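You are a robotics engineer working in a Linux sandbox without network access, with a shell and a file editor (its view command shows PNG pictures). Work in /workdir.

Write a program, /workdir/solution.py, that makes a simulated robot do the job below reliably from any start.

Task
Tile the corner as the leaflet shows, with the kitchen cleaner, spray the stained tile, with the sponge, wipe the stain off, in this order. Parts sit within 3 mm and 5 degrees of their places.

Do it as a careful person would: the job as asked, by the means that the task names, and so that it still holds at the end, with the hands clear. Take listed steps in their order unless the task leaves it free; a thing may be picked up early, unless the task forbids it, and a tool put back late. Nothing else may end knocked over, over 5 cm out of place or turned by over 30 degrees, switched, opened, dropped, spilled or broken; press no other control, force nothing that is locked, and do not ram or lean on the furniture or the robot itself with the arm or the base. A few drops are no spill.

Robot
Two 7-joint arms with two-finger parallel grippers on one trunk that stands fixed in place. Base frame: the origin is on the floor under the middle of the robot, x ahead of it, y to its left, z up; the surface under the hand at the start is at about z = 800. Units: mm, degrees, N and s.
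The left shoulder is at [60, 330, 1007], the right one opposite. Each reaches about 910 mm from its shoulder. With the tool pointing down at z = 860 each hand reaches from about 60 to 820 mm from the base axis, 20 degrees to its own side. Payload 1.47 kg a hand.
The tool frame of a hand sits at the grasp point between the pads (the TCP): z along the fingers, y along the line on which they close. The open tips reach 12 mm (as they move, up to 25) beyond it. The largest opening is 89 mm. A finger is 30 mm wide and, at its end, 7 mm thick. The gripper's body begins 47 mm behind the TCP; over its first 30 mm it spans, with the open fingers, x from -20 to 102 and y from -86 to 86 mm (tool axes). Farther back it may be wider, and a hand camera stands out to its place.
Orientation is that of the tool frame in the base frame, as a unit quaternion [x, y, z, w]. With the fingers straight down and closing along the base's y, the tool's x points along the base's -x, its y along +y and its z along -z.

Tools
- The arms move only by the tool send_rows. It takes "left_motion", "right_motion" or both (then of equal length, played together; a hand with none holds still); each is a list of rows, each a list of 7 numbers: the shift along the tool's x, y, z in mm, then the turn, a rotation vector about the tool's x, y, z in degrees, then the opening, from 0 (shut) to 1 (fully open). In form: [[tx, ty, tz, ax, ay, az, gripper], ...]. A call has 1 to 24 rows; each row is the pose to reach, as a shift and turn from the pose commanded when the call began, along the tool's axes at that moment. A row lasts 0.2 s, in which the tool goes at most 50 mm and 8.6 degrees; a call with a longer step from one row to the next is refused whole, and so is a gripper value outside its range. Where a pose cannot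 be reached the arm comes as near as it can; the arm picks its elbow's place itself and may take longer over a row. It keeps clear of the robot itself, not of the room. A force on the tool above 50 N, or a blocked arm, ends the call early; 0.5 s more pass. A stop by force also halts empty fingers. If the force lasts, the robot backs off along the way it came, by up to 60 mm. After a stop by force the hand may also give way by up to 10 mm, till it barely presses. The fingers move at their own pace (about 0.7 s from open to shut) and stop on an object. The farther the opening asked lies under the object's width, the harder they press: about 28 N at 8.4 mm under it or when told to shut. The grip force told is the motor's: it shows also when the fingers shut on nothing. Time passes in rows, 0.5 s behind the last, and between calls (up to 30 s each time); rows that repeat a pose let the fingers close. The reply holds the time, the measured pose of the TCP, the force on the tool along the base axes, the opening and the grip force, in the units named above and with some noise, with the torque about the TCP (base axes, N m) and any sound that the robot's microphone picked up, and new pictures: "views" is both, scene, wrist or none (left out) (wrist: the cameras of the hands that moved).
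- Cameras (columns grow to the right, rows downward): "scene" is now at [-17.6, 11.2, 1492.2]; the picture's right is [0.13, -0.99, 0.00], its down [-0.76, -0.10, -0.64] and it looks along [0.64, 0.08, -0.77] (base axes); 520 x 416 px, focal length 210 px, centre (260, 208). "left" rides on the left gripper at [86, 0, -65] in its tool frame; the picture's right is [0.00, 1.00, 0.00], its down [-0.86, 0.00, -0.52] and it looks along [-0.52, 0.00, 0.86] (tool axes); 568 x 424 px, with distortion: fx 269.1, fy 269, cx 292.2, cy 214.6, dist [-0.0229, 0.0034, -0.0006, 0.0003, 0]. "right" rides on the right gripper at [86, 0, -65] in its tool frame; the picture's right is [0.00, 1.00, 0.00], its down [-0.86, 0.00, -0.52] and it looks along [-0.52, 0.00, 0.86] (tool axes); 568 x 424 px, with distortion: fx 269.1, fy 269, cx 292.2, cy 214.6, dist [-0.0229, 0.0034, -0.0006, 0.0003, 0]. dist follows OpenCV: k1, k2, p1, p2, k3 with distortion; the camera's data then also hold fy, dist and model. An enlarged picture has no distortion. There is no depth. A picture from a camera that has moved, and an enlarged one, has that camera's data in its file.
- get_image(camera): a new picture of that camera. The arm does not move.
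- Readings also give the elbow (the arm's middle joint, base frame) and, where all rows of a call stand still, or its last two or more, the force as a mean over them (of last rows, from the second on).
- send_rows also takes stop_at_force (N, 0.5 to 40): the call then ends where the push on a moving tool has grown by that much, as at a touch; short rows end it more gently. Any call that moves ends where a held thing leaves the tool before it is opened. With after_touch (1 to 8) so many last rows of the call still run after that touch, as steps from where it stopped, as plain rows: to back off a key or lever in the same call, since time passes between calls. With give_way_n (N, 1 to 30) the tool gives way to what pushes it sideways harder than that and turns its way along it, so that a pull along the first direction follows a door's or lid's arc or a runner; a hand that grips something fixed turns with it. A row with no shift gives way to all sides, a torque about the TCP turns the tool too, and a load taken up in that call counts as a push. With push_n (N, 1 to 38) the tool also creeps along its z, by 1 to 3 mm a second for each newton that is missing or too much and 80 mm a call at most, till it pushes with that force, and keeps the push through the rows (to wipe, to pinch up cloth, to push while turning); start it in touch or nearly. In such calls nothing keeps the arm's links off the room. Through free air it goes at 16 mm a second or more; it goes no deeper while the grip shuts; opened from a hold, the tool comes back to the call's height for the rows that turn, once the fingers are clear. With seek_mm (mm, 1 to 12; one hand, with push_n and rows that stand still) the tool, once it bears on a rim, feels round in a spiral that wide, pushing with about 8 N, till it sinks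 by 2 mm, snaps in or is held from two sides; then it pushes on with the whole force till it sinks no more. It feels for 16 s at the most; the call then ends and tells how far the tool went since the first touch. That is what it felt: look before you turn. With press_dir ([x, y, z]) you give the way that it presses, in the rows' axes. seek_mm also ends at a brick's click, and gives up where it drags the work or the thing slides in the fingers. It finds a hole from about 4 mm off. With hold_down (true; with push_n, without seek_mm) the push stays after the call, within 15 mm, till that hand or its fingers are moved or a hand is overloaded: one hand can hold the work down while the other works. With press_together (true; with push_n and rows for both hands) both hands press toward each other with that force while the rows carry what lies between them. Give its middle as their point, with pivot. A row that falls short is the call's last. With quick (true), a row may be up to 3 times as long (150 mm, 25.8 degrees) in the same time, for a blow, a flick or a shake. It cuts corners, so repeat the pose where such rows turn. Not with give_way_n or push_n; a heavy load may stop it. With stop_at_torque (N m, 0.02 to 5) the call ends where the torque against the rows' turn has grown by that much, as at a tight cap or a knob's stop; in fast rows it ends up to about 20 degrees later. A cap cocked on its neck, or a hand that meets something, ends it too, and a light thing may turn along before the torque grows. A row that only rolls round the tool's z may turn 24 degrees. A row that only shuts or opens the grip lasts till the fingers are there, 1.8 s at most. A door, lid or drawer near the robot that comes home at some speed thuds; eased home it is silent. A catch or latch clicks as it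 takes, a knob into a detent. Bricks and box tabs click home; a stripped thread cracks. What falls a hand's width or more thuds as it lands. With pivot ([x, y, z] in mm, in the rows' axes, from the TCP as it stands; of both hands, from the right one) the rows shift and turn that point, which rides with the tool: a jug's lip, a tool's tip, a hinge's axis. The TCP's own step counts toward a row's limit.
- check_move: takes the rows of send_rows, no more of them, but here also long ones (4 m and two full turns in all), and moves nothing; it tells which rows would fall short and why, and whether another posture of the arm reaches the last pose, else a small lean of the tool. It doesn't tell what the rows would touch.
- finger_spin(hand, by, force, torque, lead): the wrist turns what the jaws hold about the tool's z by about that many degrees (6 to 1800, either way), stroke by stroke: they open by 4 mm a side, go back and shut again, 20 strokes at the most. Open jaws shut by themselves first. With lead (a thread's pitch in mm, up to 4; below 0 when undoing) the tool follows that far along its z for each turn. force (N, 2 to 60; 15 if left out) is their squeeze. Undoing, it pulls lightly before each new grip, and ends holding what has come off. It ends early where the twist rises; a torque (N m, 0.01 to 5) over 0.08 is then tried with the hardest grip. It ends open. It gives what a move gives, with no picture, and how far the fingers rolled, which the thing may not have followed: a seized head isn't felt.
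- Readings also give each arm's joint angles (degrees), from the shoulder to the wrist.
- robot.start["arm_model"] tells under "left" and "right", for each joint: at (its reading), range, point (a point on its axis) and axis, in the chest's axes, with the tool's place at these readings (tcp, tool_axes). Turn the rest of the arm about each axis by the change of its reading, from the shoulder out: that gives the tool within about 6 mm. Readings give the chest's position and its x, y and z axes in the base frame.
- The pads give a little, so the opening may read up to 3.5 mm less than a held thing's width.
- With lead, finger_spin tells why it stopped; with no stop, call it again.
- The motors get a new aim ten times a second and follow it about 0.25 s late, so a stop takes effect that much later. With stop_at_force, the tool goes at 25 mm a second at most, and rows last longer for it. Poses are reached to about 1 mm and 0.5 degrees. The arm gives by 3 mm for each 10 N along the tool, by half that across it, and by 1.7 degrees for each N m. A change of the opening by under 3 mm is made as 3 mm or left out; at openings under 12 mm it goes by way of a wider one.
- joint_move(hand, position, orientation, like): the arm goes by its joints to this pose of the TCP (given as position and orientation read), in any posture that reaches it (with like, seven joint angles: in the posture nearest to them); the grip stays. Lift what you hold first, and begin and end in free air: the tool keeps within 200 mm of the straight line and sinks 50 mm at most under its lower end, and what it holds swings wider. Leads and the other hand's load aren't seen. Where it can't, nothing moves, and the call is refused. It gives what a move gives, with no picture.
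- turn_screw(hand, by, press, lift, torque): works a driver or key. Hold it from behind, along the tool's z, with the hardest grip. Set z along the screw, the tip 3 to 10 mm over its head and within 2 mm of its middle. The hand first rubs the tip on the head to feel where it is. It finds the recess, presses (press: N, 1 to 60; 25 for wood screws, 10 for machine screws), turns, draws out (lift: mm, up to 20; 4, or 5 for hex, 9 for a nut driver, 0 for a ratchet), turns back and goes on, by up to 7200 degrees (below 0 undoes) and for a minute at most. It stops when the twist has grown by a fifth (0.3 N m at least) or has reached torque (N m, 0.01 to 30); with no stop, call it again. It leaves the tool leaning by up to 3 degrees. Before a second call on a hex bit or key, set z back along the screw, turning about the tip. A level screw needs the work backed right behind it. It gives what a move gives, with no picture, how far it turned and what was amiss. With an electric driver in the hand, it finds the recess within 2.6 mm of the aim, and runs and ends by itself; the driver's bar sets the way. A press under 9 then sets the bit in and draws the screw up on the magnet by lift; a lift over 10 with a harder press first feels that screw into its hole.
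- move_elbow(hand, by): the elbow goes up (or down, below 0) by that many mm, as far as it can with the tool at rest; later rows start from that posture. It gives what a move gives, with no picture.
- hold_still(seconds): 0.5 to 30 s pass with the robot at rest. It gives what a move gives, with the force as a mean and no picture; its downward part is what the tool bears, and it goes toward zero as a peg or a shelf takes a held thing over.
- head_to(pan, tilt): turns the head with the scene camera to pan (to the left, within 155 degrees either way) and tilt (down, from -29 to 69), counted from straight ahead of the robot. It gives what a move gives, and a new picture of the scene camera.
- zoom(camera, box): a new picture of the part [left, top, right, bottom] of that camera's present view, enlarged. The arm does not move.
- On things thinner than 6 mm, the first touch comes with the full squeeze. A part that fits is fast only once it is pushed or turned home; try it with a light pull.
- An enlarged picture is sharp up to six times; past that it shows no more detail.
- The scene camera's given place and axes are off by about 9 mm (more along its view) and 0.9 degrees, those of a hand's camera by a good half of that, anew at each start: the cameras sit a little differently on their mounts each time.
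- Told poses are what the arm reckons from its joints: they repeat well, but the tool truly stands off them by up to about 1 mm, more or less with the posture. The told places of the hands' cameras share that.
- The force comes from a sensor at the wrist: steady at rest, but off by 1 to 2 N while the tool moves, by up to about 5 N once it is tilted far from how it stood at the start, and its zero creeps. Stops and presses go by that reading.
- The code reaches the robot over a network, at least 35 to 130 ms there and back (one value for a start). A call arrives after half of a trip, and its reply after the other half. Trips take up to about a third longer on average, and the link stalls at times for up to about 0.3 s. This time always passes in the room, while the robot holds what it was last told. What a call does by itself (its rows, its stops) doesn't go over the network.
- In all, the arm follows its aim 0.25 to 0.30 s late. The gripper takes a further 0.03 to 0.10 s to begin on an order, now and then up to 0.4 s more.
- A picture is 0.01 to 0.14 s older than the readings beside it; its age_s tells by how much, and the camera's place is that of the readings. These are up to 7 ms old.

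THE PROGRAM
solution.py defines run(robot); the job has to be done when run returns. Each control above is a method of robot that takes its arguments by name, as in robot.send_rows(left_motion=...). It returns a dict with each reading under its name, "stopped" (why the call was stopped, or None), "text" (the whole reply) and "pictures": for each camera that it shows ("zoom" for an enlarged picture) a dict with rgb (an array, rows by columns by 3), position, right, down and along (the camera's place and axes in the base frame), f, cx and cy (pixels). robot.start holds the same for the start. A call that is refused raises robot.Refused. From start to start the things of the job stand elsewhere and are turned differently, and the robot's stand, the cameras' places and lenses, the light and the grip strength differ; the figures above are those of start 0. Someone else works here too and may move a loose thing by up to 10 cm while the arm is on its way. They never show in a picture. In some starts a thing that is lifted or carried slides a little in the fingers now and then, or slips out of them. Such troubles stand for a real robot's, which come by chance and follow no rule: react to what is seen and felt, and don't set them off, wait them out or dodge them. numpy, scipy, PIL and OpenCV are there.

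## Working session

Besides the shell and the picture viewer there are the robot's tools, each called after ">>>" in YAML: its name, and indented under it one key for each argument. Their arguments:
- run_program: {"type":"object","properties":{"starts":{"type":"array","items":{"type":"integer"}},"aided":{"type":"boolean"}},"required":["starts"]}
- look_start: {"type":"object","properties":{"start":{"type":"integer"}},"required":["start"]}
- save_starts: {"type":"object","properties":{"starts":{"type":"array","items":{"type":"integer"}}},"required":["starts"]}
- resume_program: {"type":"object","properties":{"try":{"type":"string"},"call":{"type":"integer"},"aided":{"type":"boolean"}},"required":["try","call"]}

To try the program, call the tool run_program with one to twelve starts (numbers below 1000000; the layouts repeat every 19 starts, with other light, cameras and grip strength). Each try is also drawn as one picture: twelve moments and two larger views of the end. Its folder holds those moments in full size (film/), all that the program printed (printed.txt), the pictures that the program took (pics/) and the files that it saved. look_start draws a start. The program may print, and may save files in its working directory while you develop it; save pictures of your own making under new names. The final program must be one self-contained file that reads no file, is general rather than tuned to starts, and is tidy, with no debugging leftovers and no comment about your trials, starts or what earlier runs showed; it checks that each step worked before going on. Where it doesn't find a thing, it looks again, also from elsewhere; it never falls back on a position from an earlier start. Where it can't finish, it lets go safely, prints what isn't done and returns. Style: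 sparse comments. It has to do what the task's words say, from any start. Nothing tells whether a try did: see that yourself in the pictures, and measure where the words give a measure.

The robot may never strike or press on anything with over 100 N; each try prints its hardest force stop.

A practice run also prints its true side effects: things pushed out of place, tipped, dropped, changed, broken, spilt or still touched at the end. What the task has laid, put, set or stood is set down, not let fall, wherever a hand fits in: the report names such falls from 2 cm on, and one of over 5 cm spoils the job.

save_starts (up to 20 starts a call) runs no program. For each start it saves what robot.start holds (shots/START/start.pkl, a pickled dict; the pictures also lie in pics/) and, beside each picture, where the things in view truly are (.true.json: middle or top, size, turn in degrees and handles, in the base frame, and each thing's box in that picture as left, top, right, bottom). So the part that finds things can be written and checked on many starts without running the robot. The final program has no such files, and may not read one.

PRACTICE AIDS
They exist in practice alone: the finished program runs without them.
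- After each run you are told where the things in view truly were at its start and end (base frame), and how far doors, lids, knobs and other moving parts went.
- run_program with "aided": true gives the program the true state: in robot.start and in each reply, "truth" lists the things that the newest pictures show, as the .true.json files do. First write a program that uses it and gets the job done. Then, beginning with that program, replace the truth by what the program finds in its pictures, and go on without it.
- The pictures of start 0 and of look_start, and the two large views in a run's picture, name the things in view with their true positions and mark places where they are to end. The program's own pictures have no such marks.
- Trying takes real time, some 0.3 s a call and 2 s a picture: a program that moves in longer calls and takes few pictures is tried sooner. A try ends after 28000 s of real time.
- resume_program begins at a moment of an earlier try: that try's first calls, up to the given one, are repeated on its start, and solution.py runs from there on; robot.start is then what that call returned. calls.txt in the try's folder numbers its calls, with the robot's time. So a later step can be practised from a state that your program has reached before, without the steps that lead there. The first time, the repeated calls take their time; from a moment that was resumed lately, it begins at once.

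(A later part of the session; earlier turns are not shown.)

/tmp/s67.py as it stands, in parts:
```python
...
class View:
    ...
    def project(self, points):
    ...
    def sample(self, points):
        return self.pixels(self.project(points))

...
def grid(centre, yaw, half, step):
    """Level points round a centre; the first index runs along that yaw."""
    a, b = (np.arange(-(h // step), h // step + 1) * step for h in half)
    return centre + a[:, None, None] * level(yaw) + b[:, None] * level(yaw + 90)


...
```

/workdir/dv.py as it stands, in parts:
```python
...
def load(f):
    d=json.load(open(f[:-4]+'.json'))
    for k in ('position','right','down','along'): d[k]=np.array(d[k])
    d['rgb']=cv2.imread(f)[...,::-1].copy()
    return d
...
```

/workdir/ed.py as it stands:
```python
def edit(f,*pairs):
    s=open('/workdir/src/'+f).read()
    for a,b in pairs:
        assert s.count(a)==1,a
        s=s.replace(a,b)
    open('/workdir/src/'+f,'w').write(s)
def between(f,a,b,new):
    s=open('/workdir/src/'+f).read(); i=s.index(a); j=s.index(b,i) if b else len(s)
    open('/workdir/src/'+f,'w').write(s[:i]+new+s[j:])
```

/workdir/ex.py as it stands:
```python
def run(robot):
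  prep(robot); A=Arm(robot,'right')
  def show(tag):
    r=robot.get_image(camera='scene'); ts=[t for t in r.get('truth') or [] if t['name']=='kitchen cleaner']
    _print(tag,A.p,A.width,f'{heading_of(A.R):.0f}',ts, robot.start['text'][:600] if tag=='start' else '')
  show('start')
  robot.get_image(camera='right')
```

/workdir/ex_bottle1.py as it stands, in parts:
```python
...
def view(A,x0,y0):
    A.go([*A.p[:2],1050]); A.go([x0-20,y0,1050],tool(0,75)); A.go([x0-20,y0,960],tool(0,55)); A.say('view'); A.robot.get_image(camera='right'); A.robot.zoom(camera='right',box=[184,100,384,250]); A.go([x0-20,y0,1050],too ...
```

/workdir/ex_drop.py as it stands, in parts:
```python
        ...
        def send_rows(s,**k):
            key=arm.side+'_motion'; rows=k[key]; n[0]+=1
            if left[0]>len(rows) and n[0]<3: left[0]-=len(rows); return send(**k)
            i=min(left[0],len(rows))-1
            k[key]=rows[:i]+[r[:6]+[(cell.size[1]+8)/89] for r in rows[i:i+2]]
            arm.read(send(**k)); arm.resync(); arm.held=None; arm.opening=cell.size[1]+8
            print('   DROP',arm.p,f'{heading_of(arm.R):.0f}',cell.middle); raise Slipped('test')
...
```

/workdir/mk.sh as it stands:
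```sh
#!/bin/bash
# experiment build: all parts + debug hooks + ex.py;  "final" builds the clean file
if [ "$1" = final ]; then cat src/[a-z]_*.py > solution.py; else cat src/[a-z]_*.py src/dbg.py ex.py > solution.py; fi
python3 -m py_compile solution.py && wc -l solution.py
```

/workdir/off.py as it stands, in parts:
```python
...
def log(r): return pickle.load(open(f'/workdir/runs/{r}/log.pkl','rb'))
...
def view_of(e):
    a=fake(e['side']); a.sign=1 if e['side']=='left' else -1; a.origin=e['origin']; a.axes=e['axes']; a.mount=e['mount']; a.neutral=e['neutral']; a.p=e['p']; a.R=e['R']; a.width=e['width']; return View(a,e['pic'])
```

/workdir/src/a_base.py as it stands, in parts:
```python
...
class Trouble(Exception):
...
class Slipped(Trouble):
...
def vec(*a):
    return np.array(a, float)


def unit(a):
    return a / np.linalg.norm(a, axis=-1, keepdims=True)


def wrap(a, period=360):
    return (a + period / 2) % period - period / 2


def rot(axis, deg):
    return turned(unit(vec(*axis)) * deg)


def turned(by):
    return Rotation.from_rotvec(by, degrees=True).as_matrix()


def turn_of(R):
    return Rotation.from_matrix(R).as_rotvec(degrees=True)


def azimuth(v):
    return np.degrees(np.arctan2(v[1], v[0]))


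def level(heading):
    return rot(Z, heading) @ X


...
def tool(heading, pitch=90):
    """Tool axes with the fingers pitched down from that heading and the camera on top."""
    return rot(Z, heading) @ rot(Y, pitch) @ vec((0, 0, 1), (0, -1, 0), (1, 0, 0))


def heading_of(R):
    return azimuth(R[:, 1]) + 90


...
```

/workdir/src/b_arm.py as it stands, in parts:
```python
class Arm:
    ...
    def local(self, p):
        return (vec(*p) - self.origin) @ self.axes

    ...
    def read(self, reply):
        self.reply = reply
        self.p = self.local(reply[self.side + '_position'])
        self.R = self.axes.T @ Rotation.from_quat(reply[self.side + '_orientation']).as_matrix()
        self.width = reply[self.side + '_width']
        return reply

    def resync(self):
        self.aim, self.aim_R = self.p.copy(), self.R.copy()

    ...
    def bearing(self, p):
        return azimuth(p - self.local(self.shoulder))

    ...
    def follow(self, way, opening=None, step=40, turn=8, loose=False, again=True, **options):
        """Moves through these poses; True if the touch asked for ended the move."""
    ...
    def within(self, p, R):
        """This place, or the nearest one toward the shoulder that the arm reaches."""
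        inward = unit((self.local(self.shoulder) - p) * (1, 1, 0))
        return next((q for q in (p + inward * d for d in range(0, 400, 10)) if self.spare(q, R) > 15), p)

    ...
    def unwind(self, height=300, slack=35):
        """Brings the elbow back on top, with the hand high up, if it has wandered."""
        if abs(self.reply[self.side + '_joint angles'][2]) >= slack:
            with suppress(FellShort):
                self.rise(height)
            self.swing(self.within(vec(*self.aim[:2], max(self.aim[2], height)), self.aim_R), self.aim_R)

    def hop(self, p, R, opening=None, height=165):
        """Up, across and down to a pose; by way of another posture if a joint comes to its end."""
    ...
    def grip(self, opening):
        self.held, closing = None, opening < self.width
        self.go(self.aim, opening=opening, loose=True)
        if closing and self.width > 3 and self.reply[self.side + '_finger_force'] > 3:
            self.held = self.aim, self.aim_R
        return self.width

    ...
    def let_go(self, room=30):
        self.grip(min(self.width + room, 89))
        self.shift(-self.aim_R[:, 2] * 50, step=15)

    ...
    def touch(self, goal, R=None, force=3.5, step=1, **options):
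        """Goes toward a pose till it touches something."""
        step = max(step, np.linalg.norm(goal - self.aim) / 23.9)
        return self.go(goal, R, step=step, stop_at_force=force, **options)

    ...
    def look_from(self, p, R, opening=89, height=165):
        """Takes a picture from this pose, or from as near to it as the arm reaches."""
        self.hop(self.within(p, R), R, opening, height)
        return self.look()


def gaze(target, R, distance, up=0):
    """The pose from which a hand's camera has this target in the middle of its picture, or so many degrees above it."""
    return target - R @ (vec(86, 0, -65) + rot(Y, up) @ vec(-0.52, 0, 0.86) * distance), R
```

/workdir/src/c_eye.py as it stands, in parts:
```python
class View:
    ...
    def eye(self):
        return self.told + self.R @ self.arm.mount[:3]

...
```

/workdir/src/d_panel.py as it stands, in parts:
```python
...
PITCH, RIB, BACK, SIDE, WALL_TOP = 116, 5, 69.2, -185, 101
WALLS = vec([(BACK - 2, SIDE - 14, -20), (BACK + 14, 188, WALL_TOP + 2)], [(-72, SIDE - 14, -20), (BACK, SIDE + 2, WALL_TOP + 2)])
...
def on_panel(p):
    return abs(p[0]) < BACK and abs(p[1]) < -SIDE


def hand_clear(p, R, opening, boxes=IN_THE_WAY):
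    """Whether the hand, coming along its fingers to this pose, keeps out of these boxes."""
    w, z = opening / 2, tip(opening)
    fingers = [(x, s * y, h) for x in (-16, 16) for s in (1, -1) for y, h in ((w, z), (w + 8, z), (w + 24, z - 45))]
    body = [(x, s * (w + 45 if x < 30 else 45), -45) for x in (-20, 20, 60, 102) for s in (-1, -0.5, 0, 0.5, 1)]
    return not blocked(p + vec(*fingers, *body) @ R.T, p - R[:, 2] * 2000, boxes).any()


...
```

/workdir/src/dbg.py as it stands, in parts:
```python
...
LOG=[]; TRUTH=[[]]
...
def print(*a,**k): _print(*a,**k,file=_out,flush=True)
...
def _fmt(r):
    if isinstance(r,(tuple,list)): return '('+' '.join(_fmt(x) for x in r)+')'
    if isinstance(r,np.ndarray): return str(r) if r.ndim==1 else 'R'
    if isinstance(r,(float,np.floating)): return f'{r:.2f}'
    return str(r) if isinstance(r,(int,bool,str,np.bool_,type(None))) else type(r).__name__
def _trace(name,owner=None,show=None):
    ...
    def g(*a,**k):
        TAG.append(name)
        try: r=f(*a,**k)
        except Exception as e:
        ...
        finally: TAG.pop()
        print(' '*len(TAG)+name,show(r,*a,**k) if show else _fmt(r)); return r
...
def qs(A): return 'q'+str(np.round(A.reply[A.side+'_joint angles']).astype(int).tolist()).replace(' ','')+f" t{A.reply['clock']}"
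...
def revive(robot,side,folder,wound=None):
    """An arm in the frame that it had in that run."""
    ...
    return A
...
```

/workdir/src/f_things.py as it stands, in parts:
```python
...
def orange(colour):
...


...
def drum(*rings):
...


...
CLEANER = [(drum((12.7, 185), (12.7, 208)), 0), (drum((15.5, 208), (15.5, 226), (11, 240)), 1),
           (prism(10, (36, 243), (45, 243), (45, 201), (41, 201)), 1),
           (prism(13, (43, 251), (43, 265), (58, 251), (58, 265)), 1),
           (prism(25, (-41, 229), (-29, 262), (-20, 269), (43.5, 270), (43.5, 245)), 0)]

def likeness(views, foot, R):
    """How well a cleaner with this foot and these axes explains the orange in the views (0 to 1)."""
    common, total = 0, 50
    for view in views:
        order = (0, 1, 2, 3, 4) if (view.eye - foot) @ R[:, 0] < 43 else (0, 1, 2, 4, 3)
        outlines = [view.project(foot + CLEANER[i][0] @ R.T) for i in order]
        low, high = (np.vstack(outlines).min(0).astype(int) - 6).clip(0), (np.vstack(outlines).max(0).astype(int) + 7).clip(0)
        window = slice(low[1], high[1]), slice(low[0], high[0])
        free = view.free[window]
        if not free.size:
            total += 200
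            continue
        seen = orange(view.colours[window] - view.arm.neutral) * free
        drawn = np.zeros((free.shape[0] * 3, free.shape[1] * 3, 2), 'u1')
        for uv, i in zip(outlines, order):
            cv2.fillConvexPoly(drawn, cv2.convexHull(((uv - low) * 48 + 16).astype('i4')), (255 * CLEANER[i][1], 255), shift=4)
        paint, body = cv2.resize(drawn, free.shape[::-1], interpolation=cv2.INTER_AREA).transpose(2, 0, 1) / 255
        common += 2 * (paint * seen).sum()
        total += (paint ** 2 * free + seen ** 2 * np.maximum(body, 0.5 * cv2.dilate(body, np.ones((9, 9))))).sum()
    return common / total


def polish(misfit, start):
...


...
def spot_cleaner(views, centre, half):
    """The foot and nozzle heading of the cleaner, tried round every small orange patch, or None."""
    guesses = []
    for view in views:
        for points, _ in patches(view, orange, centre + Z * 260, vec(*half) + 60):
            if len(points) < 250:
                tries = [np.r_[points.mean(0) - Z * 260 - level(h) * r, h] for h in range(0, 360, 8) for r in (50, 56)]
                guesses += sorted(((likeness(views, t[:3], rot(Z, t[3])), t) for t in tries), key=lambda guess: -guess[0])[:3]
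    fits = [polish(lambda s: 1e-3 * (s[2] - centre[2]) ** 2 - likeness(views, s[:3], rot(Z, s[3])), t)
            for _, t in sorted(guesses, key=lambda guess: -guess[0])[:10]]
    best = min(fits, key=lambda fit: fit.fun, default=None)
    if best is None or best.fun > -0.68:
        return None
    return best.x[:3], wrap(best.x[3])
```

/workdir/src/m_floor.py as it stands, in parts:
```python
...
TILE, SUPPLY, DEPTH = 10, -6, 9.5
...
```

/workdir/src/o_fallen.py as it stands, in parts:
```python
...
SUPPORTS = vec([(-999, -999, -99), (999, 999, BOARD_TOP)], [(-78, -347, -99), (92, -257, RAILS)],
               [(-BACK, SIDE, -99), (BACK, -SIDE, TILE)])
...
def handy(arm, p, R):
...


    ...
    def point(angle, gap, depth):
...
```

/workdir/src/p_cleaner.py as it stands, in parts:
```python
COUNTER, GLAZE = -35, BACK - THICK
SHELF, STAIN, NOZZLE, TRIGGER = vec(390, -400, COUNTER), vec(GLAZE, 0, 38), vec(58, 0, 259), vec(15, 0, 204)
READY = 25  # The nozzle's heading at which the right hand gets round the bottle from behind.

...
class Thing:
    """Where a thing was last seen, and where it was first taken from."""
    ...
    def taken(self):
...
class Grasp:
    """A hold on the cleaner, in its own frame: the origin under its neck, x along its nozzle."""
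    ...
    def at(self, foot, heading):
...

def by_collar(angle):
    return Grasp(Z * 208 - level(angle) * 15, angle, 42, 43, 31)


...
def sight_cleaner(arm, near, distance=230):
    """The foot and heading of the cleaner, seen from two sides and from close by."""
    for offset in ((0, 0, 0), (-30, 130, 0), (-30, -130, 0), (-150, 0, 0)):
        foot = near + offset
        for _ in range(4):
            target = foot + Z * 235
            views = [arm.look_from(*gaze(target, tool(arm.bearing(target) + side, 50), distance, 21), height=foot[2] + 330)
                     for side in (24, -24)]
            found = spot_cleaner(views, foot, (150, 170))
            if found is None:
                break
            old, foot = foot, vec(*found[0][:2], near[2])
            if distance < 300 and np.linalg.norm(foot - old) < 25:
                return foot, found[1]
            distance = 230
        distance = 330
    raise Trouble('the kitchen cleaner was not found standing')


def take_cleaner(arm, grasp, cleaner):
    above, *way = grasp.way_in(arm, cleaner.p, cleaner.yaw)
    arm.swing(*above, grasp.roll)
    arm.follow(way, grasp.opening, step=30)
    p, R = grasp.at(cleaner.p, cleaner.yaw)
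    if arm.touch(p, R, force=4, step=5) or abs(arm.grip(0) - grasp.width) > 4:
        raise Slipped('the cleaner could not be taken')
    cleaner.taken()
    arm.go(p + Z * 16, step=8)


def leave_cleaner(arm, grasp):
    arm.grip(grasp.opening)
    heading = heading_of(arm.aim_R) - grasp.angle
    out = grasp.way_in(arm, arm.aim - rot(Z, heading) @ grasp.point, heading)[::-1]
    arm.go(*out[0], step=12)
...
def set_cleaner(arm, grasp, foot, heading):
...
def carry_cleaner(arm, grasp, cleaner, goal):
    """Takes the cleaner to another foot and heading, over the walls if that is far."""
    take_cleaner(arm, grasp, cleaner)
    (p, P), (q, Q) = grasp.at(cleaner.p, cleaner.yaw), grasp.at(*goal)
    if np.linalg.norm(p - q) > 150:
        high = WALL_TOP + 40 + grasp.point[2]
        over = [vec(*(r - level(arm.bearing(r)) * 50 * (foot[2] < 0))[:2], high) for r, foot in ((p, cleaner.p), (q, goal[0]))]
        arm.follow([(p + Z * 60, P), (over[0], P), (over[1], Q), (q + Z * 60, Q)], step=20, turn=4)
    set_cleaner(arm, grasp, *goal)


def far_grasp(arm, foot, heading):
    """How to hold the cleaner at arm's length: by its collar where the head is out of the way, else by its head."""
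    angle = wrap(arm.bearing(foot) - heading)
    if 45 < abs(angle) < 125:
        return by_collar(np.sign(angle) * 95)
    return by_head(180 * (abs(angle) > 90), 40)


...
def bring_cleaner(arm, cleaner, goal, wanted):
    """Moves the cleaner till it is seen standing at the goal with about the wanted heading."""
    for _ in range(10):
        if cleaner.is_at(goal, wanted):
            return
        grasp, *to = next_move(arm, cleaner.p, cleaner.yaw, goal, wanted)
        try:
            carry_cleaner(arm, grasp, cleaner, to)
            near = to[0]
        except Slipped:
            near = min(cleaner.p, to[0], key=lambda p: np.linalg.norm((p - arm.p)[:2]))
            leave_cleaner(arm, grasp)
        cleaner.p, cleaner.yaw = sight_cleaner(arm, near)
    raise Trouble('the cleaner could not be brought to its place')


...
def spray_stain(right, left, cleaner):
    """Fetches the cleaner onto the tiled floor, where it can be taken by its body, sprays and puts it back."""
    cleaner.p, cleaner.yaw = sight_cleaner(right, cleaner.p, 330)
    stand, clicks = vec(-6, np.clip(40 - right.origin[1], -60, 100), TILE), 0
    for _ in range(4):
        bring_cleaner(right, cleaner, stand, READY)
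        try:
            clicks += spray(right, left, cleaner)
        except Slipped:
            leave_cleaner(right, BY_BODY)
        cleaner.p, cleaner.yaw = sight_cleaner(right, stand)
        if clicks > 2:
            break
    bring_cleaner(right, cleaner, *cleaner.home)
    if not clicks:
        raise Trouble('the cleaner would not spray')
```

View /workdir/v/a.png

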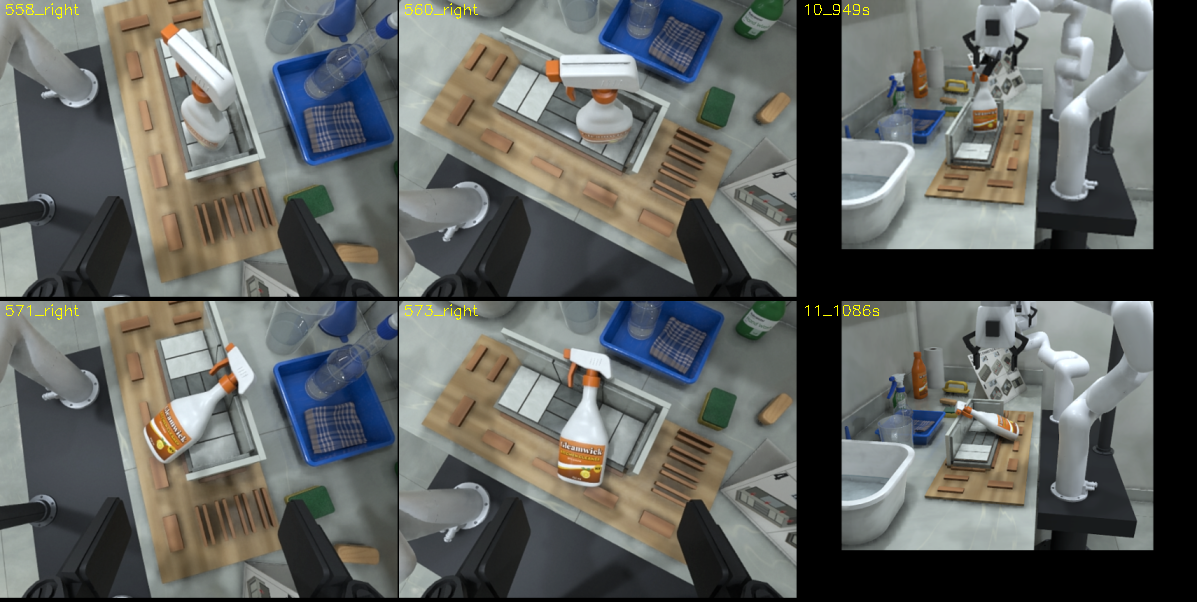

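>>> resume_program:
  try: "115_start323"
  call: 510
  aided: true

```text
start 323: the program ran to its end; ended at 983 s after 2 calls; force stops 0; side effects: none; picture: runs/116_start323/film.png
truly, at the start (base frame, mm): white floor tile middle [285.0, 435.0, 824.0], turned 0.0 degrees; white floor tile middle [258.0, 305.0, 824.0], turned -90.0 degrees; white floor tile middle [258.0, 11.0, 824.0], turned -90.0 degrees; white floor tile middle [258.0, -136.0, 824.0], turned -90.0 degrees; grey floor tile middle [432.0, 415.0, 824.0], turned 0.0 degrees; grey floor tile middle [432.0, 485.0, 824.0], turned 0.0 degrees; grey floor tile middle [258.0, 158.0, 824.0], turned -90.0 degrees; skirting tile middle [479.0, -136.0, 863.0], turned -90.0 degrees; stained tile middle [335.0, -136.0, 863.0], turned -90.0 degrees; skirting tile middle [383.0, -136.0, 863.0], turned -90.0 degrees; skirting tile middle [431.0, -136.0, 863.0], turned -90.0 degrees; kitchen cleaner middle [779.0, -245.0, 935.0], turned -78.0 degrees; sponge middle [586.0, -158.0, 816.0]; corner panel middle [406.0, 160.0, 873.0], turned -90.0 degrees; tiling board middle [355.0, 140.0, 816.0], turned -90.0 degrees; spray head middle [721.0, 122.0, 945.0], turned -97.0 degrees
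truly, at the end (base frame, mm): white floor tile middle [400.0, 311.0, 840.0], turned -180.0 degrees; white floor tile middle [401.0, 253.0, 840.0], turned -180.0 degrees; white floor tile middle [400.0, 21.0, 840.0], turned 0.0 degrees; white floor tile middle [400.0, 79.0, 840.0], turned 0.0 degrees; grey floor tile middle [439.0, 166.0, 840.0], turned -90.0 degrees; grey floor tile middle [401.0, 166.0, 840.0], turned -90.0 degrees; grey floor tile middle [362.0, 166.0, 840.0], turned -90.0 degrees; skirting tile middle [400.0, -15.0, 873.0], turned 180.0 degrees; stained tile middle [465.0, 166.0, 873.0], turned -90.0 degrees; skirting tile middle [465.0, 282.0, 873.0], turned -90.0 degrees; skirting tile middle [465.0, 50.0, 873.0], turned -90.0 degrees; kitchen cleaner middle [383.0, 109.0, 900.0], turned -76.0 degrees; sponge middle [586.0, -158.0, 816.0]; kitchen cleaner trigger middle [449.0, 168.0, 940.0], turned to -0.0 degrees (shut 0.0, open 20.0); corner panel middle [406.0, 160.0, 873.0], turned -90.0 degrees; tiling board middle [355.0, 140.0, 816.0], turned -90.0 degrees
truly, parts that move: blue nozzle turns from 0 (shut) to 90 (open) degrees: 0 at the start, 0 to 0 on the way, 0 at the end; blue trigger turns from 0 (shut) to 30 (open) degrees: -0 at the start, -0 to -0 on the way, -0 at the end; kitchen cleaner trigger turns from 0 (shut) to 20 (open) degrees: -0 at the start, -0 to 20 on the way, -0 at the end; soap dispenser pump slides from 0 (shut) to 13 (open) mm: -0 at the start, -0 to -0 on the way, -0 at the end
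start [ 378.1   60.7 1135.5] 0.0 24 [{'name': 'kitchen cleaner', 'centre': [380.0, 113.0, 904.0], 'size': [111.0, 58.0, 270.0], 'yaw': -75.0, 'tilt': 60, 'foot_top_z': [805.0, 1003.0]}] clock: 983.0
left_position: [300.5, 449.6, 1199.9]
left_orientation: [-0.705, 0.709, -0.001, 0.002]
left_ft_force: [-0.3, -0.3, 0.2]
left_moment: [0.03, -0.06, 0.0]
left_width: 88.9
left_finger_force: 0.1
left_joint angles: [20.6, -39.6, -24.1, 107.1, -16.1, 109.1, -94.2]
left_elbow: [-72.9, 403.2, 1262.9]
right_position: [378.1, 60.7, 1135.5]
right_orientation: [0.894, 0.189, 0.398, -0.085]
right_ft_force: [-0.1, 0.6, 0.0]
right_moment: [0.01, 0.03, -0.07]
right_width: 0.0
right_finger_force: 13.9
right_joint angles: [50.7, -22.1, 6.1, 129.3, -38.5, 36.6, 57.3]
right_elbow: [17.0, -373.9, 129
```

```bash
cd /workdir; cp -r src src_bak_116; python3 - <<'E'
from ed import *
s=open('src/f_things.py').read()
assert s.endswith("wrap(best.x[3])\n\n\n"), repr(s[-30:])
s+='''def spot_toppled(views, centre):
    """The foot and axes of a cleaner in any lie, with its collar tried at each orange spot that the views agree on, or None."""
    def pose(s):
        B = Rotation.from_euler('ZYZ', s[3:], degrees=True).as_matrix()
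        return s[:3] - B[:, 2] * 221, B

    def misfit(s):
        return -likeness(views, *pose(s))

    table = grid(centre * (1, 1, 0), 0, (260, 260), 4)[:, :, None] + Z * np.arange(-32, 150, 4)[:, None]
    seen = [np.nan_to_num(orange(view.sample(table.reshape(-1, table.shape[2], 3)) - view.arm.neutral)) for view in views]
    agreed = np.min(seen, 0).reshape(table.shape[:3])
    ball = ndimage.gaussian_filter(agreed, 2.5) - ndimage.gaussian_filter(agreed, 5)
    tops = (ball > 0.1) & (ball == ndimage.maximum_filter(ball, 7))
    guesses = []
    for collar in table[tops][np.argsort(-ball[tops])[:5]]:
        lies = product(range(0, 360, 18), (100, 85, 65, 45), range(0, 360, 30))
        guesses += sorted((np.r_[collar, lie] for lie in lies), key=misfit)[:3]
    best = min((polish(misfit, guess) for guess in sorted(guesses, key=misfit)[:5]), key=lambda fit: fit.fun, default=None)
    return pose(polish(misfit, best.x).x) if best is not None and best.fun < -0.65 else None


'''
open('src/f_things.py','w').write(s)
edit('p_cleaner.py',
("""def by_collar(angle):
    return Grasp(Z * 208 - level(angle) * 15, angle, 42, 43, 31)
""","""def by_collar(angle, pitch=42):
    return Grasp(Z * (222 - pitch / 3) - level(angle) * 15, angle, pitch, 43, 31)
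"""),
('''    """The foot and heading of the cleaner, seen from two sides and from close by."""''','''    """The foot and heading of the standing cleaner, seen from two sides and from close by, or None."""'''),
("""        distance = 330
    raise Trouble('the kitchen cleaner was not found standing')
""","""        distance = 330
    return None


def sight_toppled(arm, near):
    \"\"\"The foot and axes of a cleaner that has fallen over.\"\"\"
    for centre in (near, vec(0, -60, 0), (SHELF + (0, -60, 0)) / 2, SHELF):
        p = vec(*centre[:2], 20)
        for distance in (420, 260, 260):
            arm.unwind()
            views = [arm.look_from(*gaze(p, tool(arm.bearing(p) + side, 62), distance, 8), height=310) for side in (60, 0, -60)]
            found = spot_toppled(views, p)
            if found is None:
                break
            old, p = p, found[0] + found[1][:, 2] * 221
            if distance < 300 and np.linalg.norm(p - old) < 25:
                return found
    raise Trouble('the kitchen cleaner was not found')
"""),
("""    (p, P), (q, Q) = grasp.at(cleaner.p, cleaner.yaw), grasp.at(*goal)
""","""    (p, P), (q, Q) = grasp.at(cleaner.p, cleaner.yaw), grasp.at(*goal)
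"""),
("""def far_grasp(arm, foot, heading):
""",'''def ways_up(arm, foot, B):
    """Holds on a toppled cleaner's collar, each with the poses that raise it about its foot, the steepest first."""
    rise = turn_of(Rotation.align_vectors(Z, B[:, 2])[0].as_matrix())
    hinge, ways = foot + unit(np.cross(B[:, 2], rise)) * -25, []
    for grasp in (by_collar(angle, pitch) for angle in (95, -95, 75, -75, 0, 180) for pitch in (42, 28, 14)):
        p, R = foot + B @ grasp.point, B @ tool(grasp.angle, grasp.pitch)
        spin = wrap(heading_of(turned(rise) @ R) - arm.bearing(foot) - 20)
        turns = [rot(Z, (np.clip(spin, -30, 30) - spin) * max(2 * t - 1, 0)) @ turned(rise * t) for t in np.linspace(0, 1, 9)]
        way = [(hinge + M @ (p - hinge) + Z * 3 * i, M @ R) for i, M in enumerate(turns)]
        if R[2, 2] < -0.6 and all(hand_clear(*pose, grasp.opening, np.r_[WALLS, SUPPORTS]) and handy(arm, *pose) for pose in way):
            ways.append((R[2, 2] - grasp.pitch / 80 + 0.1 * (abs(grasp.angle) != 95), grasp, way))
    return [way[1:] for way in sorted(ways, key=lambda way: way[0])]


def stand_cleaner(arm, grasp, way):
    """Raises a toppled cleaner and stands it on the tiled floor."""
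    p, R = way[0]
    arm.hop(p - R[:, 2] * 80, R, grasp.opening, 310)
    arm.touch(p, force=4, step=3)
    if np.linalg.norm(arm.p - p) > 6 or abs(arm.grip(0) - grasp.width) > 7:
        raise Slipped('the cleaner could not be taken')
    heading = arm.bearing(STAND) + 28 - grasp.angle
    (p, P), (q, Q), high = way[-1], grasp.at(STAND, heading), WALL_TOP + 40 + grasp.point[2]
    arm.follow(way, step=10, turn=3)
    arm.follow([(arm.within(vec(*p[:2], high), P), P), (vec(*q[:2], high), Q)], step=20, turn=4)
    set_cleaner(arm, grasp, STAND, heading)


def find_cleaner(arm, near, distance=230):
    """The foot and heading of the cleaner, which is stood up first if it has fallen over."""
    for attempt in range(5):
        found = sight_cleaner(arm, near, distance)
        if found is not None:
            return found
        foot, B = sight_toppled(arm, near)
        ways = ways_up(arm, foot, B)
        if not ways:
            break
        try:
            arm.unwind()
            stand_cleaner(arm, *ways[attempt % len(ways)])
            near = STAND
        except Slipped:
            near = vec(*arm.p[:2], TILE if on_panel(arm.p) else COUNTER)
            arm.let_go(43)
    raise Trouble('the kitchen cleaner could not be stood up')


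def far_grasp(arm, foot, heading):
'''),
("cleaner.p, cleaner.yaw = sight_cleaner(arm, near)","cleaner.p, cleaner.yaw = find_cleaner(arm, near)"),
("cleaner.p, cleaner.yaw = sight_cleaner(right, cleaner.p, 330)","cleaner.p, cleaner.yaw = find_cleaner(right, cleaner.p, 330)"),
("cleaner.p, cleaner.yaw = sight_cleaner(right, stand)","cleaner.p, cleaner.yaw = find_cleaner(right, stand)"),
("SHELF, STAIN, NOZZLE, TRIGGER = vec(390, -400, COUNTER), vec(GLAZE, 0, 38), vec(58, 0, 259), vec(15, 0, 204)\n",
 "SHELF, STAND, STAIN = vec(390, -400, COUNTER), vec(-6, -60, TILE), vec(GLAZE, 0, 38)\nNOZZLE, TRIGGER = vec(58, 0, 259), vec(15, 0, 204)\n"))
E
sed -n 89,112p src/dbg.py
cat > ex_top.py <<'E'
_rng=np.random.default_rng()
def true_cleaner(A):
    ts=[t for t in TRUTH[0] if t['name']=='kitchen cleaner']
    return ts and f"TRUE {A.local(ts[0]['centre'])} y{ts[0].get('yaw')} t{ts[0].get('tilt')}"
_trace('sight_toppled',None,lambda r,A,*a:f'foot {r[0]} mid {r[0]+r[1]@vec(2.5,0,135)} axis {azimuth(r[1][:,2]):.0f} tilt {np.degrees(np.arccos(r[1][2,2])):.0f} noz {r[1][:,0]*10} {true_cleaner(A)} #{len(LOG)}')
_trace('ways_up',None,lambda r,*a:str([(g.angle,g.pitch) for g,w in r]))
_trace('stand_cleaner',None,lambda r,A,*a:qs(A)); _trace('find_cleaner',None,lambda r,A,*a:f'{_fmt(r)} {true_cleaner(A)}')
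def drop_cleaner(arm,grasp,cleaner,goal,lift):
    take_cleaner(arm, grasp, cleaner)
    (p, P), (q, Q) = grasp.at(cleaner.p, cleaner.yaw), grasp.at(*goal)
    high = WALL_TOP + 40 + grasp.point[2]
    over = [vec(*(r - level(arm.bearing(r)) * 50 * (foot[2] < 0))[:2], high) for r, foot in ((p, cleaner.p), (q, goal[0]))]
    rows=arm.rows([(p + Z * 60, P), (over[0], P), (over[1], Q), (q + Z * 60, Q)],20,4)[:min(lift+3,24)]
    motion=[[*(arm.aim_R.T @ (p - arm.aim)).tolist(), *turn_of(arm.aim_R.T @ R).tolist(), 0.0 if j<lift else grasp.opening/89] for j,(p,R,_) in enumerate(rows)]
    arm.read(arm.robot.send_rows(right_motion=motion,views='none')); arm.resync(); arm.held=None; arm.opening=grasp.opening; arm.wound=rows[-1][2]
    print('   DROP',lift,arm.p,f'{heading_of(arm.R):.0f}',grasp.angle,grasp.pitch)
_carry=carry_cleaner
def carry_cleaner(arm,grasp,cleaner,goal):
    far=np.linalg.norm(cleaner.p-goal[0])>150
    where='out' if cleaner.p[2]<0 else 'home'
    if far and DROPS and DROPS[0][0]==where:
        _,a,b=DROPS.pop(0); drop_cleaner(arm,grasp,cleaner,goal,int(_rng.integers(a,b+1))); raise Slipped('test')
    return _carry(arm,grasp,cleaner,goal)
E
(echo "DROPS=[('home',3,6),('home',3,6),('home',6,12)]"; cat ex_top.py; cat <<'E'
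def run(robot):
  A=revive(robot,'right',FOLDER)
  try:
    c=Thing(SHELF); c.p,c.yaw=find_cleaner(A,c.p,330); stand=vec(-6, np.clip(40 - A.origin[1], -60, 100), TILE)
    bring_cleaner(A,c,stand,READY); bring_cleaner(A,c,*c.home); _print('HOME')
  except Exception as e:
    import traceback; print(traceback.format_exc()); _print('FAILED',repr(e))
  finally: _pk.dump(LOG,open('log.pkl','wb'))
E
) > ex_top_run.py
cat > top.sh <<'E'
#!/bin/bash
(echo "FOLDER='$1'; DROPS=$2"; cat ex_top.py; sed -n '/^def run/,$p' ex_top_run.py) > ex.py; ./mk.sh
E
chmod +x top.sh; for r in 304 306 310 305; do t=$(grep -a "TILED" runs/114_start$r/dbg.txt | sed 's/.* t//'); echo $r $t $(awk -v t=$t '$2<=t+0.05{c=$1} END{print c}' runs/114_start$r/calls.txt); done; ./top.sh 114_start304 "[('home',3,6),('home',3,6),('home',3,6),('home',6,12)]"
```

```text
def _ss(r,A,size,near,*a):
    T=[t for t in TRUTH[0] if ('white' if size==WHITE else 'grey') in t['name']]
    ref=(A.p if near is None else near) if r is None else r[0]
    t=min(T,key=lambda t:np.linalg.norm(A.local(t['centre'])-ref),default=None)
    ts=t and f"TRUE {A.local(t['centre'])} y{t['yaw']} t{t['tilt']}"
    if r is None: return f'None near {near} {ts}'
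    F=r[1]; return f"{r[0]-F[:,2]*5} y{azimuth(F[:,0]):.0f} r{np.degrees(np.arctan2(F[2,1],F[2,2])):.0f} p{np.degrees(np.arcsin(F[2,0])):.0f} {ts} #{len(LOG)}"
_trace('sight_stray',None,_ss); _trace('stray_holds',None,lambda r,*a:len(r))
_trace('push_stray',None,lambda r,A,*a:f'{A.p} {qs(A)}'); _trace('put_back',None,lambda r,A,*a:f'{_fmt(r)} {qs(A)}'); _trace('slide_tile',None,lambda r,A,P,by:f'{A.p} by {by}'); _trace('recover_tile',None,lambda r,*a,**k:f'{r[0] and r[0].middle} {r[1] is not None}')
def _lie(F): 
    u=F[:,2]; return f"slope {np.degrees(np.arccos(u[2])):.0f} face {azimuth(u):.0f} long {azimuth(F[:,0]):.0f}/{np.degrees(np.arcsin(F[2,0])):.0f}"
def _sf(r,A,near,*a):
    T=[t for t in TRUTH[0] if t['name'] in('skirting tile','stained tile')]
    ref=near if r is None else r[0]
    t=min(T,key=lambda t:np.linalg.norm(A.local(t['centre'])-ref),default=None)
    ts=t and f"TRUE {A.local(t['centre'])} y{t['yaw']} t{t['tilt']}"
    return f'None near {near} {ts}' if r is None else f"{r[0]} {_lie(r[1])} {ts} #{len(LOG)}"
_trace('sight_fallen',None,_sf); _trace('spot_fallen',None,lambda r,*a:f'{r[0]:.2f} {r[1]} {_lie(r[2])}')
_trace('hooks',None,lambda r,*a:len(r))
_trace('hook_tile',None,lambda r,A,path,R:f'{r} from {path[0][0]} n{len(path[0])} dir {R[:,2]*10} open {path[2]:.0f} end {A.p} w {A.width} {qs(A)}')
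_trace('rack_tile',None,lambda r,A,*a:f'{_fmt(a)} {A.p} {qs(A)}'); _trace('shove_fallen',None,lambda r,A,*a:f'{A.p} {qs(A)}'); _trace('rack_fallen')
_trace('in_rack')
304 804.6 413
306 730.7 380
310 732.6 380
305 741.4 377
2022 solution.py
```

```bash
cd /workdir; python3 - <<'E'
from ed import *
edit('p_cleaner.py',
("Grasp(Z * (222 - pitch / 3) - level(angle) * 15","Grasp(Z * 208 - level(angle) * 15"),
("""    rise = turn_of(Rotation.align_vectors(Z, B[:, 2])[0].as_matrix())
    hinge, ways = foot + unit(np.cross(B[:, 2], rise)) * -25, []
""","""    rise = unit(np.cross(B[:, 2], Z)) * np.degrees(np.arccos(B[2, 2]))
    hinge, ways = foot + unit(np.cross(B[:, 2], rise)) * 25, []
"""),
('''def find_cleaner(arm, near, distance=230):
    """The foot and heading of the cleaner, which is stood up first if it has fallen over."""''','''def find_cleaner(arm, cleaner, near, distance=230):
    """Notes where the cleaner stands, after standing it up if it has fallen over."""'''),
("""        if found is not None:
            return found
        foot, B = sight_toppled(arm, near)
        ways = ways_up(arm, foot, B)
""","""        if found is not None:
            cleaner.p, cleaner.yaw = found
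            return
        ways = ways_up(arm, *sight_toppled(arm, near))
        cleaner.taken()
"""),
("cleaner.p, cleaner.yaw = find_cleaner(arm, near)","find_cleaner(arm, cleaner, near)"),
("cleaner.p, cleaner.yaw = find_cleaner(right, cleaner.p, 330)","find_cleaner(right, cleaner, cleaner.p, 330)"),
("cleaner.p, cleaner.yaw = find_cleaner(right, stand)","find_cleaner(right, cleaner, stand)"))
E
sed -i "s/c.p,c.yaw=find_cleaner(A,c.p,330)/find_cleaner(A,c,c.p,330)/" ex_top_run.py; sed -i "s/_trace('find_cleaner',None,lambda r,A,\*a:f'{_fmt(r)} /_trace('find_cleaner',None,lambda r,A,c,*a:f'{c.p} {c.yaw:.0f} /" ex_top.py; ./top.sh 114_start304 "[('home',3,6),('home',3,6),('home',3,6),('home',6,12)]"
cat > ts.sh <<'E'
#!/bin/bash
grep -a "DROP\|toppled\|ways_up\|stand_cleaner\|find_cleaner\|RAISED\|Error\|line " runs/$1/dbg.txt | sed 's/ q \?\[[^]]*\]//;s/  */ /g;s/\[ /[/g' | cut -c1-${W:-190}
E
chmod +x ts.sh
```

```text
2023 solution.py
```

>>> resume_program:
  try: "114_start304"
  call: 413
  aided: true

```text
start 304: the program ran to its end; ended at 1079 s after 145 calls; force stops 0; side effects: none; picture: runs/117_start304/film.png
truly, at the start (base frame, mm): white floor tile middle [285.0, 435.0, 824.0], turned 0.0 degrees; white floor tile middle [258.0, 305.0, 824.0], turned -90.0 degrees; white floor tile middle [258.0, 11.0, 824.0], turned -90.0 degrees; white floor tile middle [258.0, -136.0, 824.0], turned -90.0 degrees; grey floor tile middle [432.0, 415.0, 824.0], turned 0.0 degrees; grey floor tile middle [432.0, 485.0, 824.0], turned 0.0 degrees; grey floor tile middle [258.0, 158.0, 824.0], turned -90.0 degrees; skirting tile middle [479.0, -136.0, 863.0], turned -90.0 degrees; stained tile middle [335.0, -136.0, 863.0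], turned -90.0 degrees; skirting tile middle [383.0, -136.0, 863.0], turned -90.0 degrees; skirting tile middle [431.0, -136.0, 863.0], turned -90.0 degrees; kitchen cleaner middle [779.0, -246.0, 935.0], turned -78.0 degrees; sponge middle [586.0, -158.0, 816.0]; corner panel middle [406.0, 160.0, 873.0], turned -90.0 degrees; blue nozzle middle [728.0, 173.0, 1068.0], turned to 0.0 degrees (shut 0.0, open 90.0); spray head middle [721.0, 122.0, 945.0], turned -97.0 degrees
truly, at the end (base frame, mm): white floor tile middle [401.0, 311.0, 840.0], turned -180.0 degrees; white floor tile middle [401.0, 253.0, 840.0], turned 180.0 degrees; white floor tile middle [401.0, 21.0, 840.0], turned 0.0 degrees; white floor tile middle [400.0, 79.0, 840.0], turned 0.0 degrees; grey floor tile middle [439.0, 166.0, 840.0], turned -90.0 degrees; grey floor tile middle [401.0, 166.0, 840.0], turned -90.0 degrees; grey floor tile middle [362.0, 166.0, 840.0], turned -90.0 degrees; skirting tile middle [400.0, -15.0, 873.0], turned 180.0 degrees; stained tile middle [465.0, 166.0, 873.0], turned -90.0 degrees; skirting tile middle [465.0, 282.0, 873.0], turned -90.0 degrees; skirting tile middle [462.0, 50.0, 874.0], turned -90.0 degrees; kitchen cleaner middle [380.0, 224.0, 899.0], turned -104.0 degrees; sponge middle [586.0, -158.0, 816.0]; kitchen cleaner trigger middle [465.0, 240.0, 943.0], turned to -0.0 degrees (shut 0.0, open 20.0); corner panel middle [406.0, 160.0, 873.0], turned -90.0 degrees; tiling board middle [355.0, 140.0, 816.0], turned -90.0 degrees
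truly, parts that move: blue nozzle turns from 0 (shut) to 90 (open) degrees: 0 at the start, 0 to 0 on the way, 0 at the end; left double base unit door turns from 0 (shut) to 108 (open) degrees: 0 at the start, 0 to 0 on the way, 0 at the end; second drawer slides from 0 (shut) to 475 (open) mm: 0 at the start, 0 to 0 on the way, 0 at the end; blue trigger turns from 0 (shut) to 30 (open) degrees: -0 at the start, -0 to -0 on the way, -0 at the end; kitchen cleaner trigger turns from 0 (shut) to 20 (open) degrees: -0 at the start, -0 to -0 on the way, -0 at the end; soap dispenser pump slides from 0 (shut) to 13 (open) mm: -0 at the start, -0 to -0 on the way, -0 at the end
FAILED Trouble('the kitchen cleaner could not be stood up')
```

```bash
cd /workdir; ./ts.sh 117_start304
```

```text
 find_cleaner [379.8 -414.5 -35. ] 102 TRUE [377.9 -412.9 99.7] y-78.0 t0
 find_cleaner [-5.9 -98.8 10. ] 117 TRUE [-7.3 -97.9 144.7] y-63.0 t0
 find_cleaner [-8.5 -62.1 10. ] 26 TRUE [-5.2 -60.9 144.7] y-155.0 t0
 find_cleaner [-7.2 -99.2 10. ] 120 TRUE [-8.3 -97.9 144.7] y-60.0 t0
 DROP 3 [-21.3 -104.7 330.3] 25 -95.0 42
 sight_toppled foot [-162.8 96.6 113.4] mid [-33. 61. 102.6] axis -15 tilt 94 noz [-0.3 1.2 -9.9] TRUE [-19.9 58.2 63.7] y-104.0 t61 #26
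 ways_up [(0, 14)]
 stand_cleaner RAISED Slipped('the cleaner could not be taken') [45.9 34.6 147.8] 1015.2
 sight_toppled foot [260.4 -13.6 116.7] mid [130.1 18.5 102. ] axis 166 tilt 95 noz [1. 0.3 -9.9] TRUE [-19.9 58.2 63.7] y-104.0 t61 #40
 ways_up []
 find_cleaner RAISED Trouble('the kitchen cleaner could not be stood up') [-17.1 44.8 255.4] 1079.3
 File "solution.py", line 2020, in run
 File "solution.py", line 1685, in bring_cleaner
 find_cleaner(arm, cleaner, near)
 File "solution.py", line 1902, in g
 File "solution.py", line 1639, in find_cleaner
```

View /workdir/runs/117_start304/film.png

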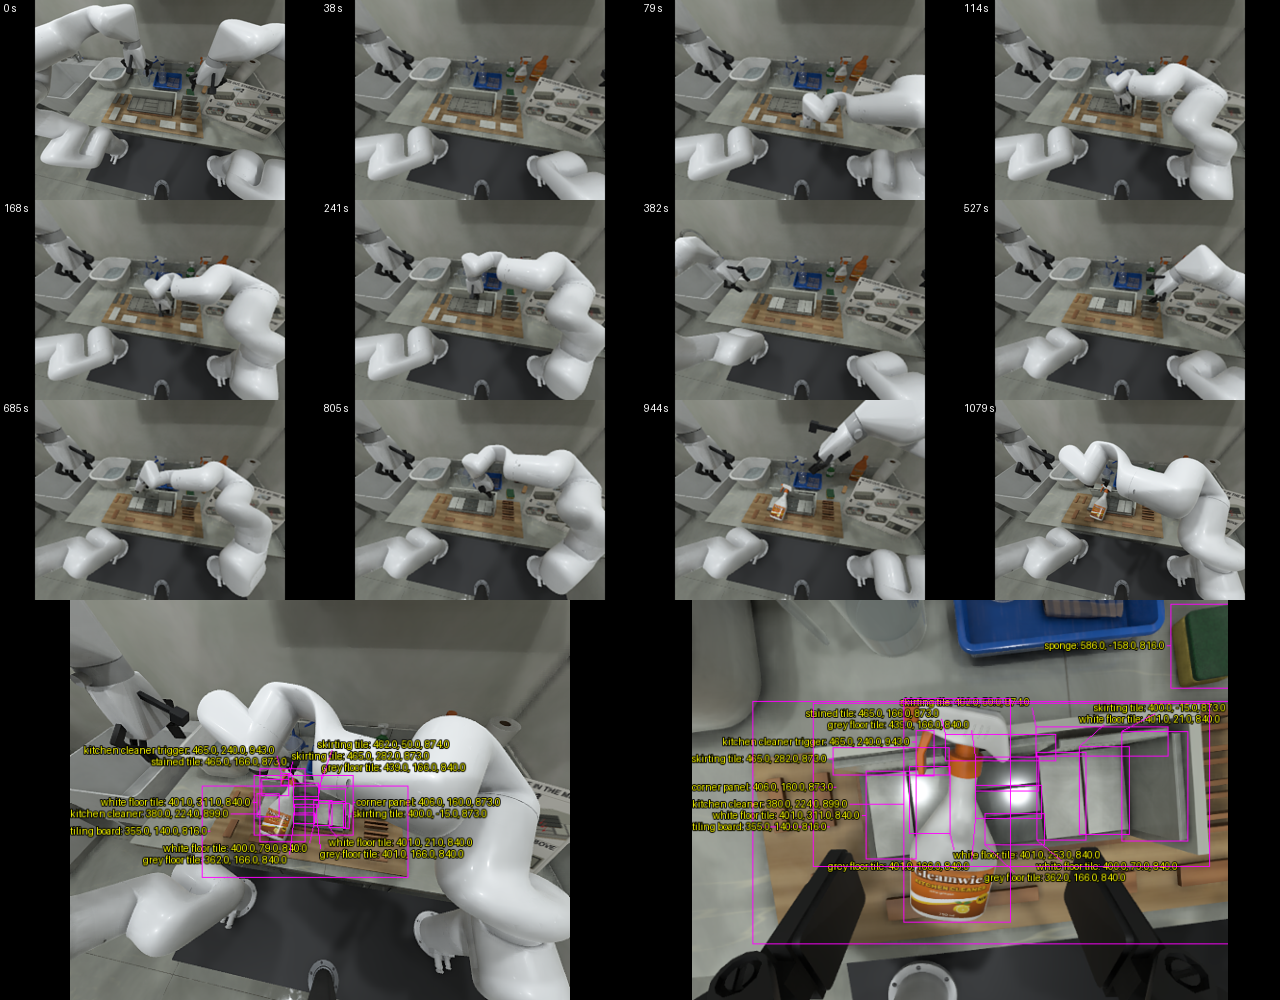

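```bash
cd /workdir; cat off.py; cat > t_top.py <<'E'
import sys,time
from off import *
def show(v,foot,B):
    im=v.picture['rgb'][...,::-1].copy()
    for pts,o in CLEANER:
        cv2.polylines(im,[cv2.convexHull(v.project(foot+pts@B.T).astype('i4'))],True,(0,255,0) if o else (255,0,0),1)
    cv2.line(im,*[tuple(v.project(foot+B[:,2]*z).astype(int)) for z in (0,185)],(255,0,255),1)
    return im
E
python3 - <<'E'
import pickle
L=pickle.load(open('/workdir/runs/117_start304/log.pkl','rb'))
print([(i,e['tag'][:9]) for i,e in enumerate(L)])
E
```

```text
import pickle,time,types,sys,glob
src=''.join(open(f'/workdir/src/{f}').read() for f in sorted(__import__('os').listdir('/workdir/src')) if f[1]=='_' and f[0]<'m')
exec(src)
np.set_printoptions(precision=2,suppress=True,linewidth=170)
def fake(side):
    a=Arm.__new__(Arm); a.side=side; a.origin=np.zeros(3); a.axes=np.eye(3); a.mount=np.zeros(6); a.neutral=np.zeros(3); return a
def mkview(a,l):
    a.p=a.local(l['p']); a.R=a.axes.T@l['R']; a.width=l['width']; return View(a,l['pic'])
RUNS=['029_start10','028_start16','029_start0','029_start2']
def log(r): return pickle.load(open(f'/workdir/runs/{r}/log.pkl','rb'))
def tr(L,name): return [t for l in L if l.get('truth') for t in l['truth'] if t['name']==name]
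def calibrated(r,side,L=None):
    L=L or log(r); a=fake(side)
    V=[mkview(a,l) for l in L if l['side']==side and l['tag']=='calib']
    s,o,y=spot_panel(V[:1],835); o,y,q=fit_panel(a,V[:1],o,y,(8,4)); o,y,q=fit_panel(a,V,o,y,(12,8,4,2,1.5))
    a.origin=o; a.axes=rot(Z,y)
    v=mkview(a,[l for l in L if l['side']==side and l['tag']=='calib'][0])
    a.neutral=np.nanmedian(v.sample(grid(np.zeros(3),0,(50,160),4)),(0,1))
    return a
def glob_(a,p): return a.origin+a.axes@p
def view_of(e):
    a=fake(e['side']); a.sign=1 if e['side']=='left' else -1; a.origin=e['origin']; a.axes=e['axes']; a.mount=e['mount']; a.neutral=e['neutral']; a.p=e['p']; a.R=e['R']; a.width=e['width']; return View(a,e['pic'])
[(0, 'sight_cle'), (1, 'sight_cle'), (2, 'sight_cle'), (3, 'sight_cle'), (4, 'sight_cle'), (5, 'sight_cle'), (6, 'sight_cle'), (7, 'sight_cle'), (8, 'sight_cle'), (9, 'sight_cle'), (10, 'sight_cle'), (11, 'sight_cle'), (12, 'sight_cle'), (13, 'sight_cle'), (14, 'sight_cle'), (15, 'sight_cle'), (16, 'sight_cle'), (17, 'sight_cle'), (18, 'sight_cle'), (19, 'sight_cle'), (20, 'sight_top'), (21, 'sight_top'), (22, 'sight_top'), (23, 'sight_top'), (24, 'sight_top'), (25, 'sight_top'), (26, 'sight_cle'), (27, 'sight_cle'), (28, 'sight_cle'), (29, 'sight_cle'), (30, 'sight_cle'), (31, 'sight_cle'), (32, 'sight_cle'), (33, 'sight_cle'), (34, 'sight_top'), (35, 'sight_top'), (36, 'sight_top'), (37, 'sight_top'), (38, 'sight_top'), (39, 'sight_top')]
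```

```bash
cd /workdir; python3 - <<'E'
from ed import *
edit('f_things.py',
('''def likeness(views, foot, R):
    """How well a cleaner with this foot and these axes explains the orange in the views (0 to 1)."""
''','''def likeness(views, foot, R, around=()):
    """How well a cleaner with this foot and these axes explains the orange on it, and on shapes `around` it (0 to 1)."""
'''),
("""        outlines = [view.project(foot + CLEANER[i][0] @ R.T) for i in order]
""","""        parts = [(shape, 0) for shape in around] + [CLEANER[i] for i in order]
        outlines = [view.project(foot + shape @ R.T) for shape, _ in parts]
"""),
("""        for uv, i in zip(outlines, order):
            cv2.fillConvexPoly(drawn, cv2.convexHull(((uv - low) * 48 + 16).astype('i4')), (255 * CLEANER[i][1], 255), shift=4)
""","""        for uv, (_, painted) in zip(outlines, parts):
            cv2.fillConvexPoly(drawn, cv2.convexHull(((uv - low) * 48 + 16).astype('i4')), (255 * painted, 255), shift=4)
"""),
("""        return -likeness(views, *pose(s))

    table =""","""        return -likeness(views, *pose(s), around)

    around = [drum((30, 160), (65, 195), (65, 250), (30, 285))]
    table ="""),
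("    return pose(polish(misfit, best.x).x) if best","    print(best and best.fun, len(guesses))\n    return pose(polish(misfit, best.x).x) if best"))
E
cat >> t_top.py <<'E'
L=log(sys.argv[1]); idx=[i for i,e in enumerate(L) if e['tag']=='sight_toppled']; ims=[]
for k in range(0,len(idx),3):
    V=[view_of(L[i]) for i in idx[k:k+3]]; A=V[0].arm
    T=[t for i in idx[k:k+3] for t in L[i]['truth'] or [] if t['name']=='kitchen cleaner']
    v=V[1]; d=v.told_axes[:,2]; c=v.eye+d*(20-v.eye[2])/d[2]
    t=time.time(); r=spot_toppled(V,c)
    print(idx[k],f'{time.time()-t:.1f}s',r and (r[0]+r[1]@vec(2.5,0,135),round(azimuth(r[1][:,2])),round(np.degrees(np.arccos(r[1][2,2]))),r[1][:,0]),T and (A.local(T[0]['centre']),T[0]['yaw'],T[0]['tilt']))
    if r: ims.append(np.hstack([show(v,*r) for v in V]))
if ims: cv2.imwrite('v/a.png',cv2.resize(np.vstack(ims[:4]),None,fx=0.7,fy=0.7,interpolation=cv2.INTER_AREA))
E
python3 t_top.py 117_start304
```

```text
-0.9455366128507032 15
20 15.7s (array([-20.04,  60.93,  61.56]), -15, 62, array([0.23, 0.97, 0.04])) (array([-19.93,  58.16,  63.65]), -104.0, 61)
-0.7750180977957314 15
23 22.5s (array([ 63.29, 120.69, 105.65]), -100, 98, array([ 0.04,  0.14, -0.99])) (array([-19.93,  58.16,  63.65]), -104.0, 61)
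-0.9203246043153109 15
34 16.1s (array([-19.2 ,  58.78,  60.11]), -15, 61, array([0.24, 0.97, 0.03])) (array([-19.93,  58.16,  63.65]), -104.0, 61)
-0.9434353152075534 15
37 23.4s (array([-22.4 ,  58.38,  67.32]), -14, 65, array([0.24, 0.97, 0.  ])) (array([-19.93,  58.16,  63.65]), -104.0, 61)
```

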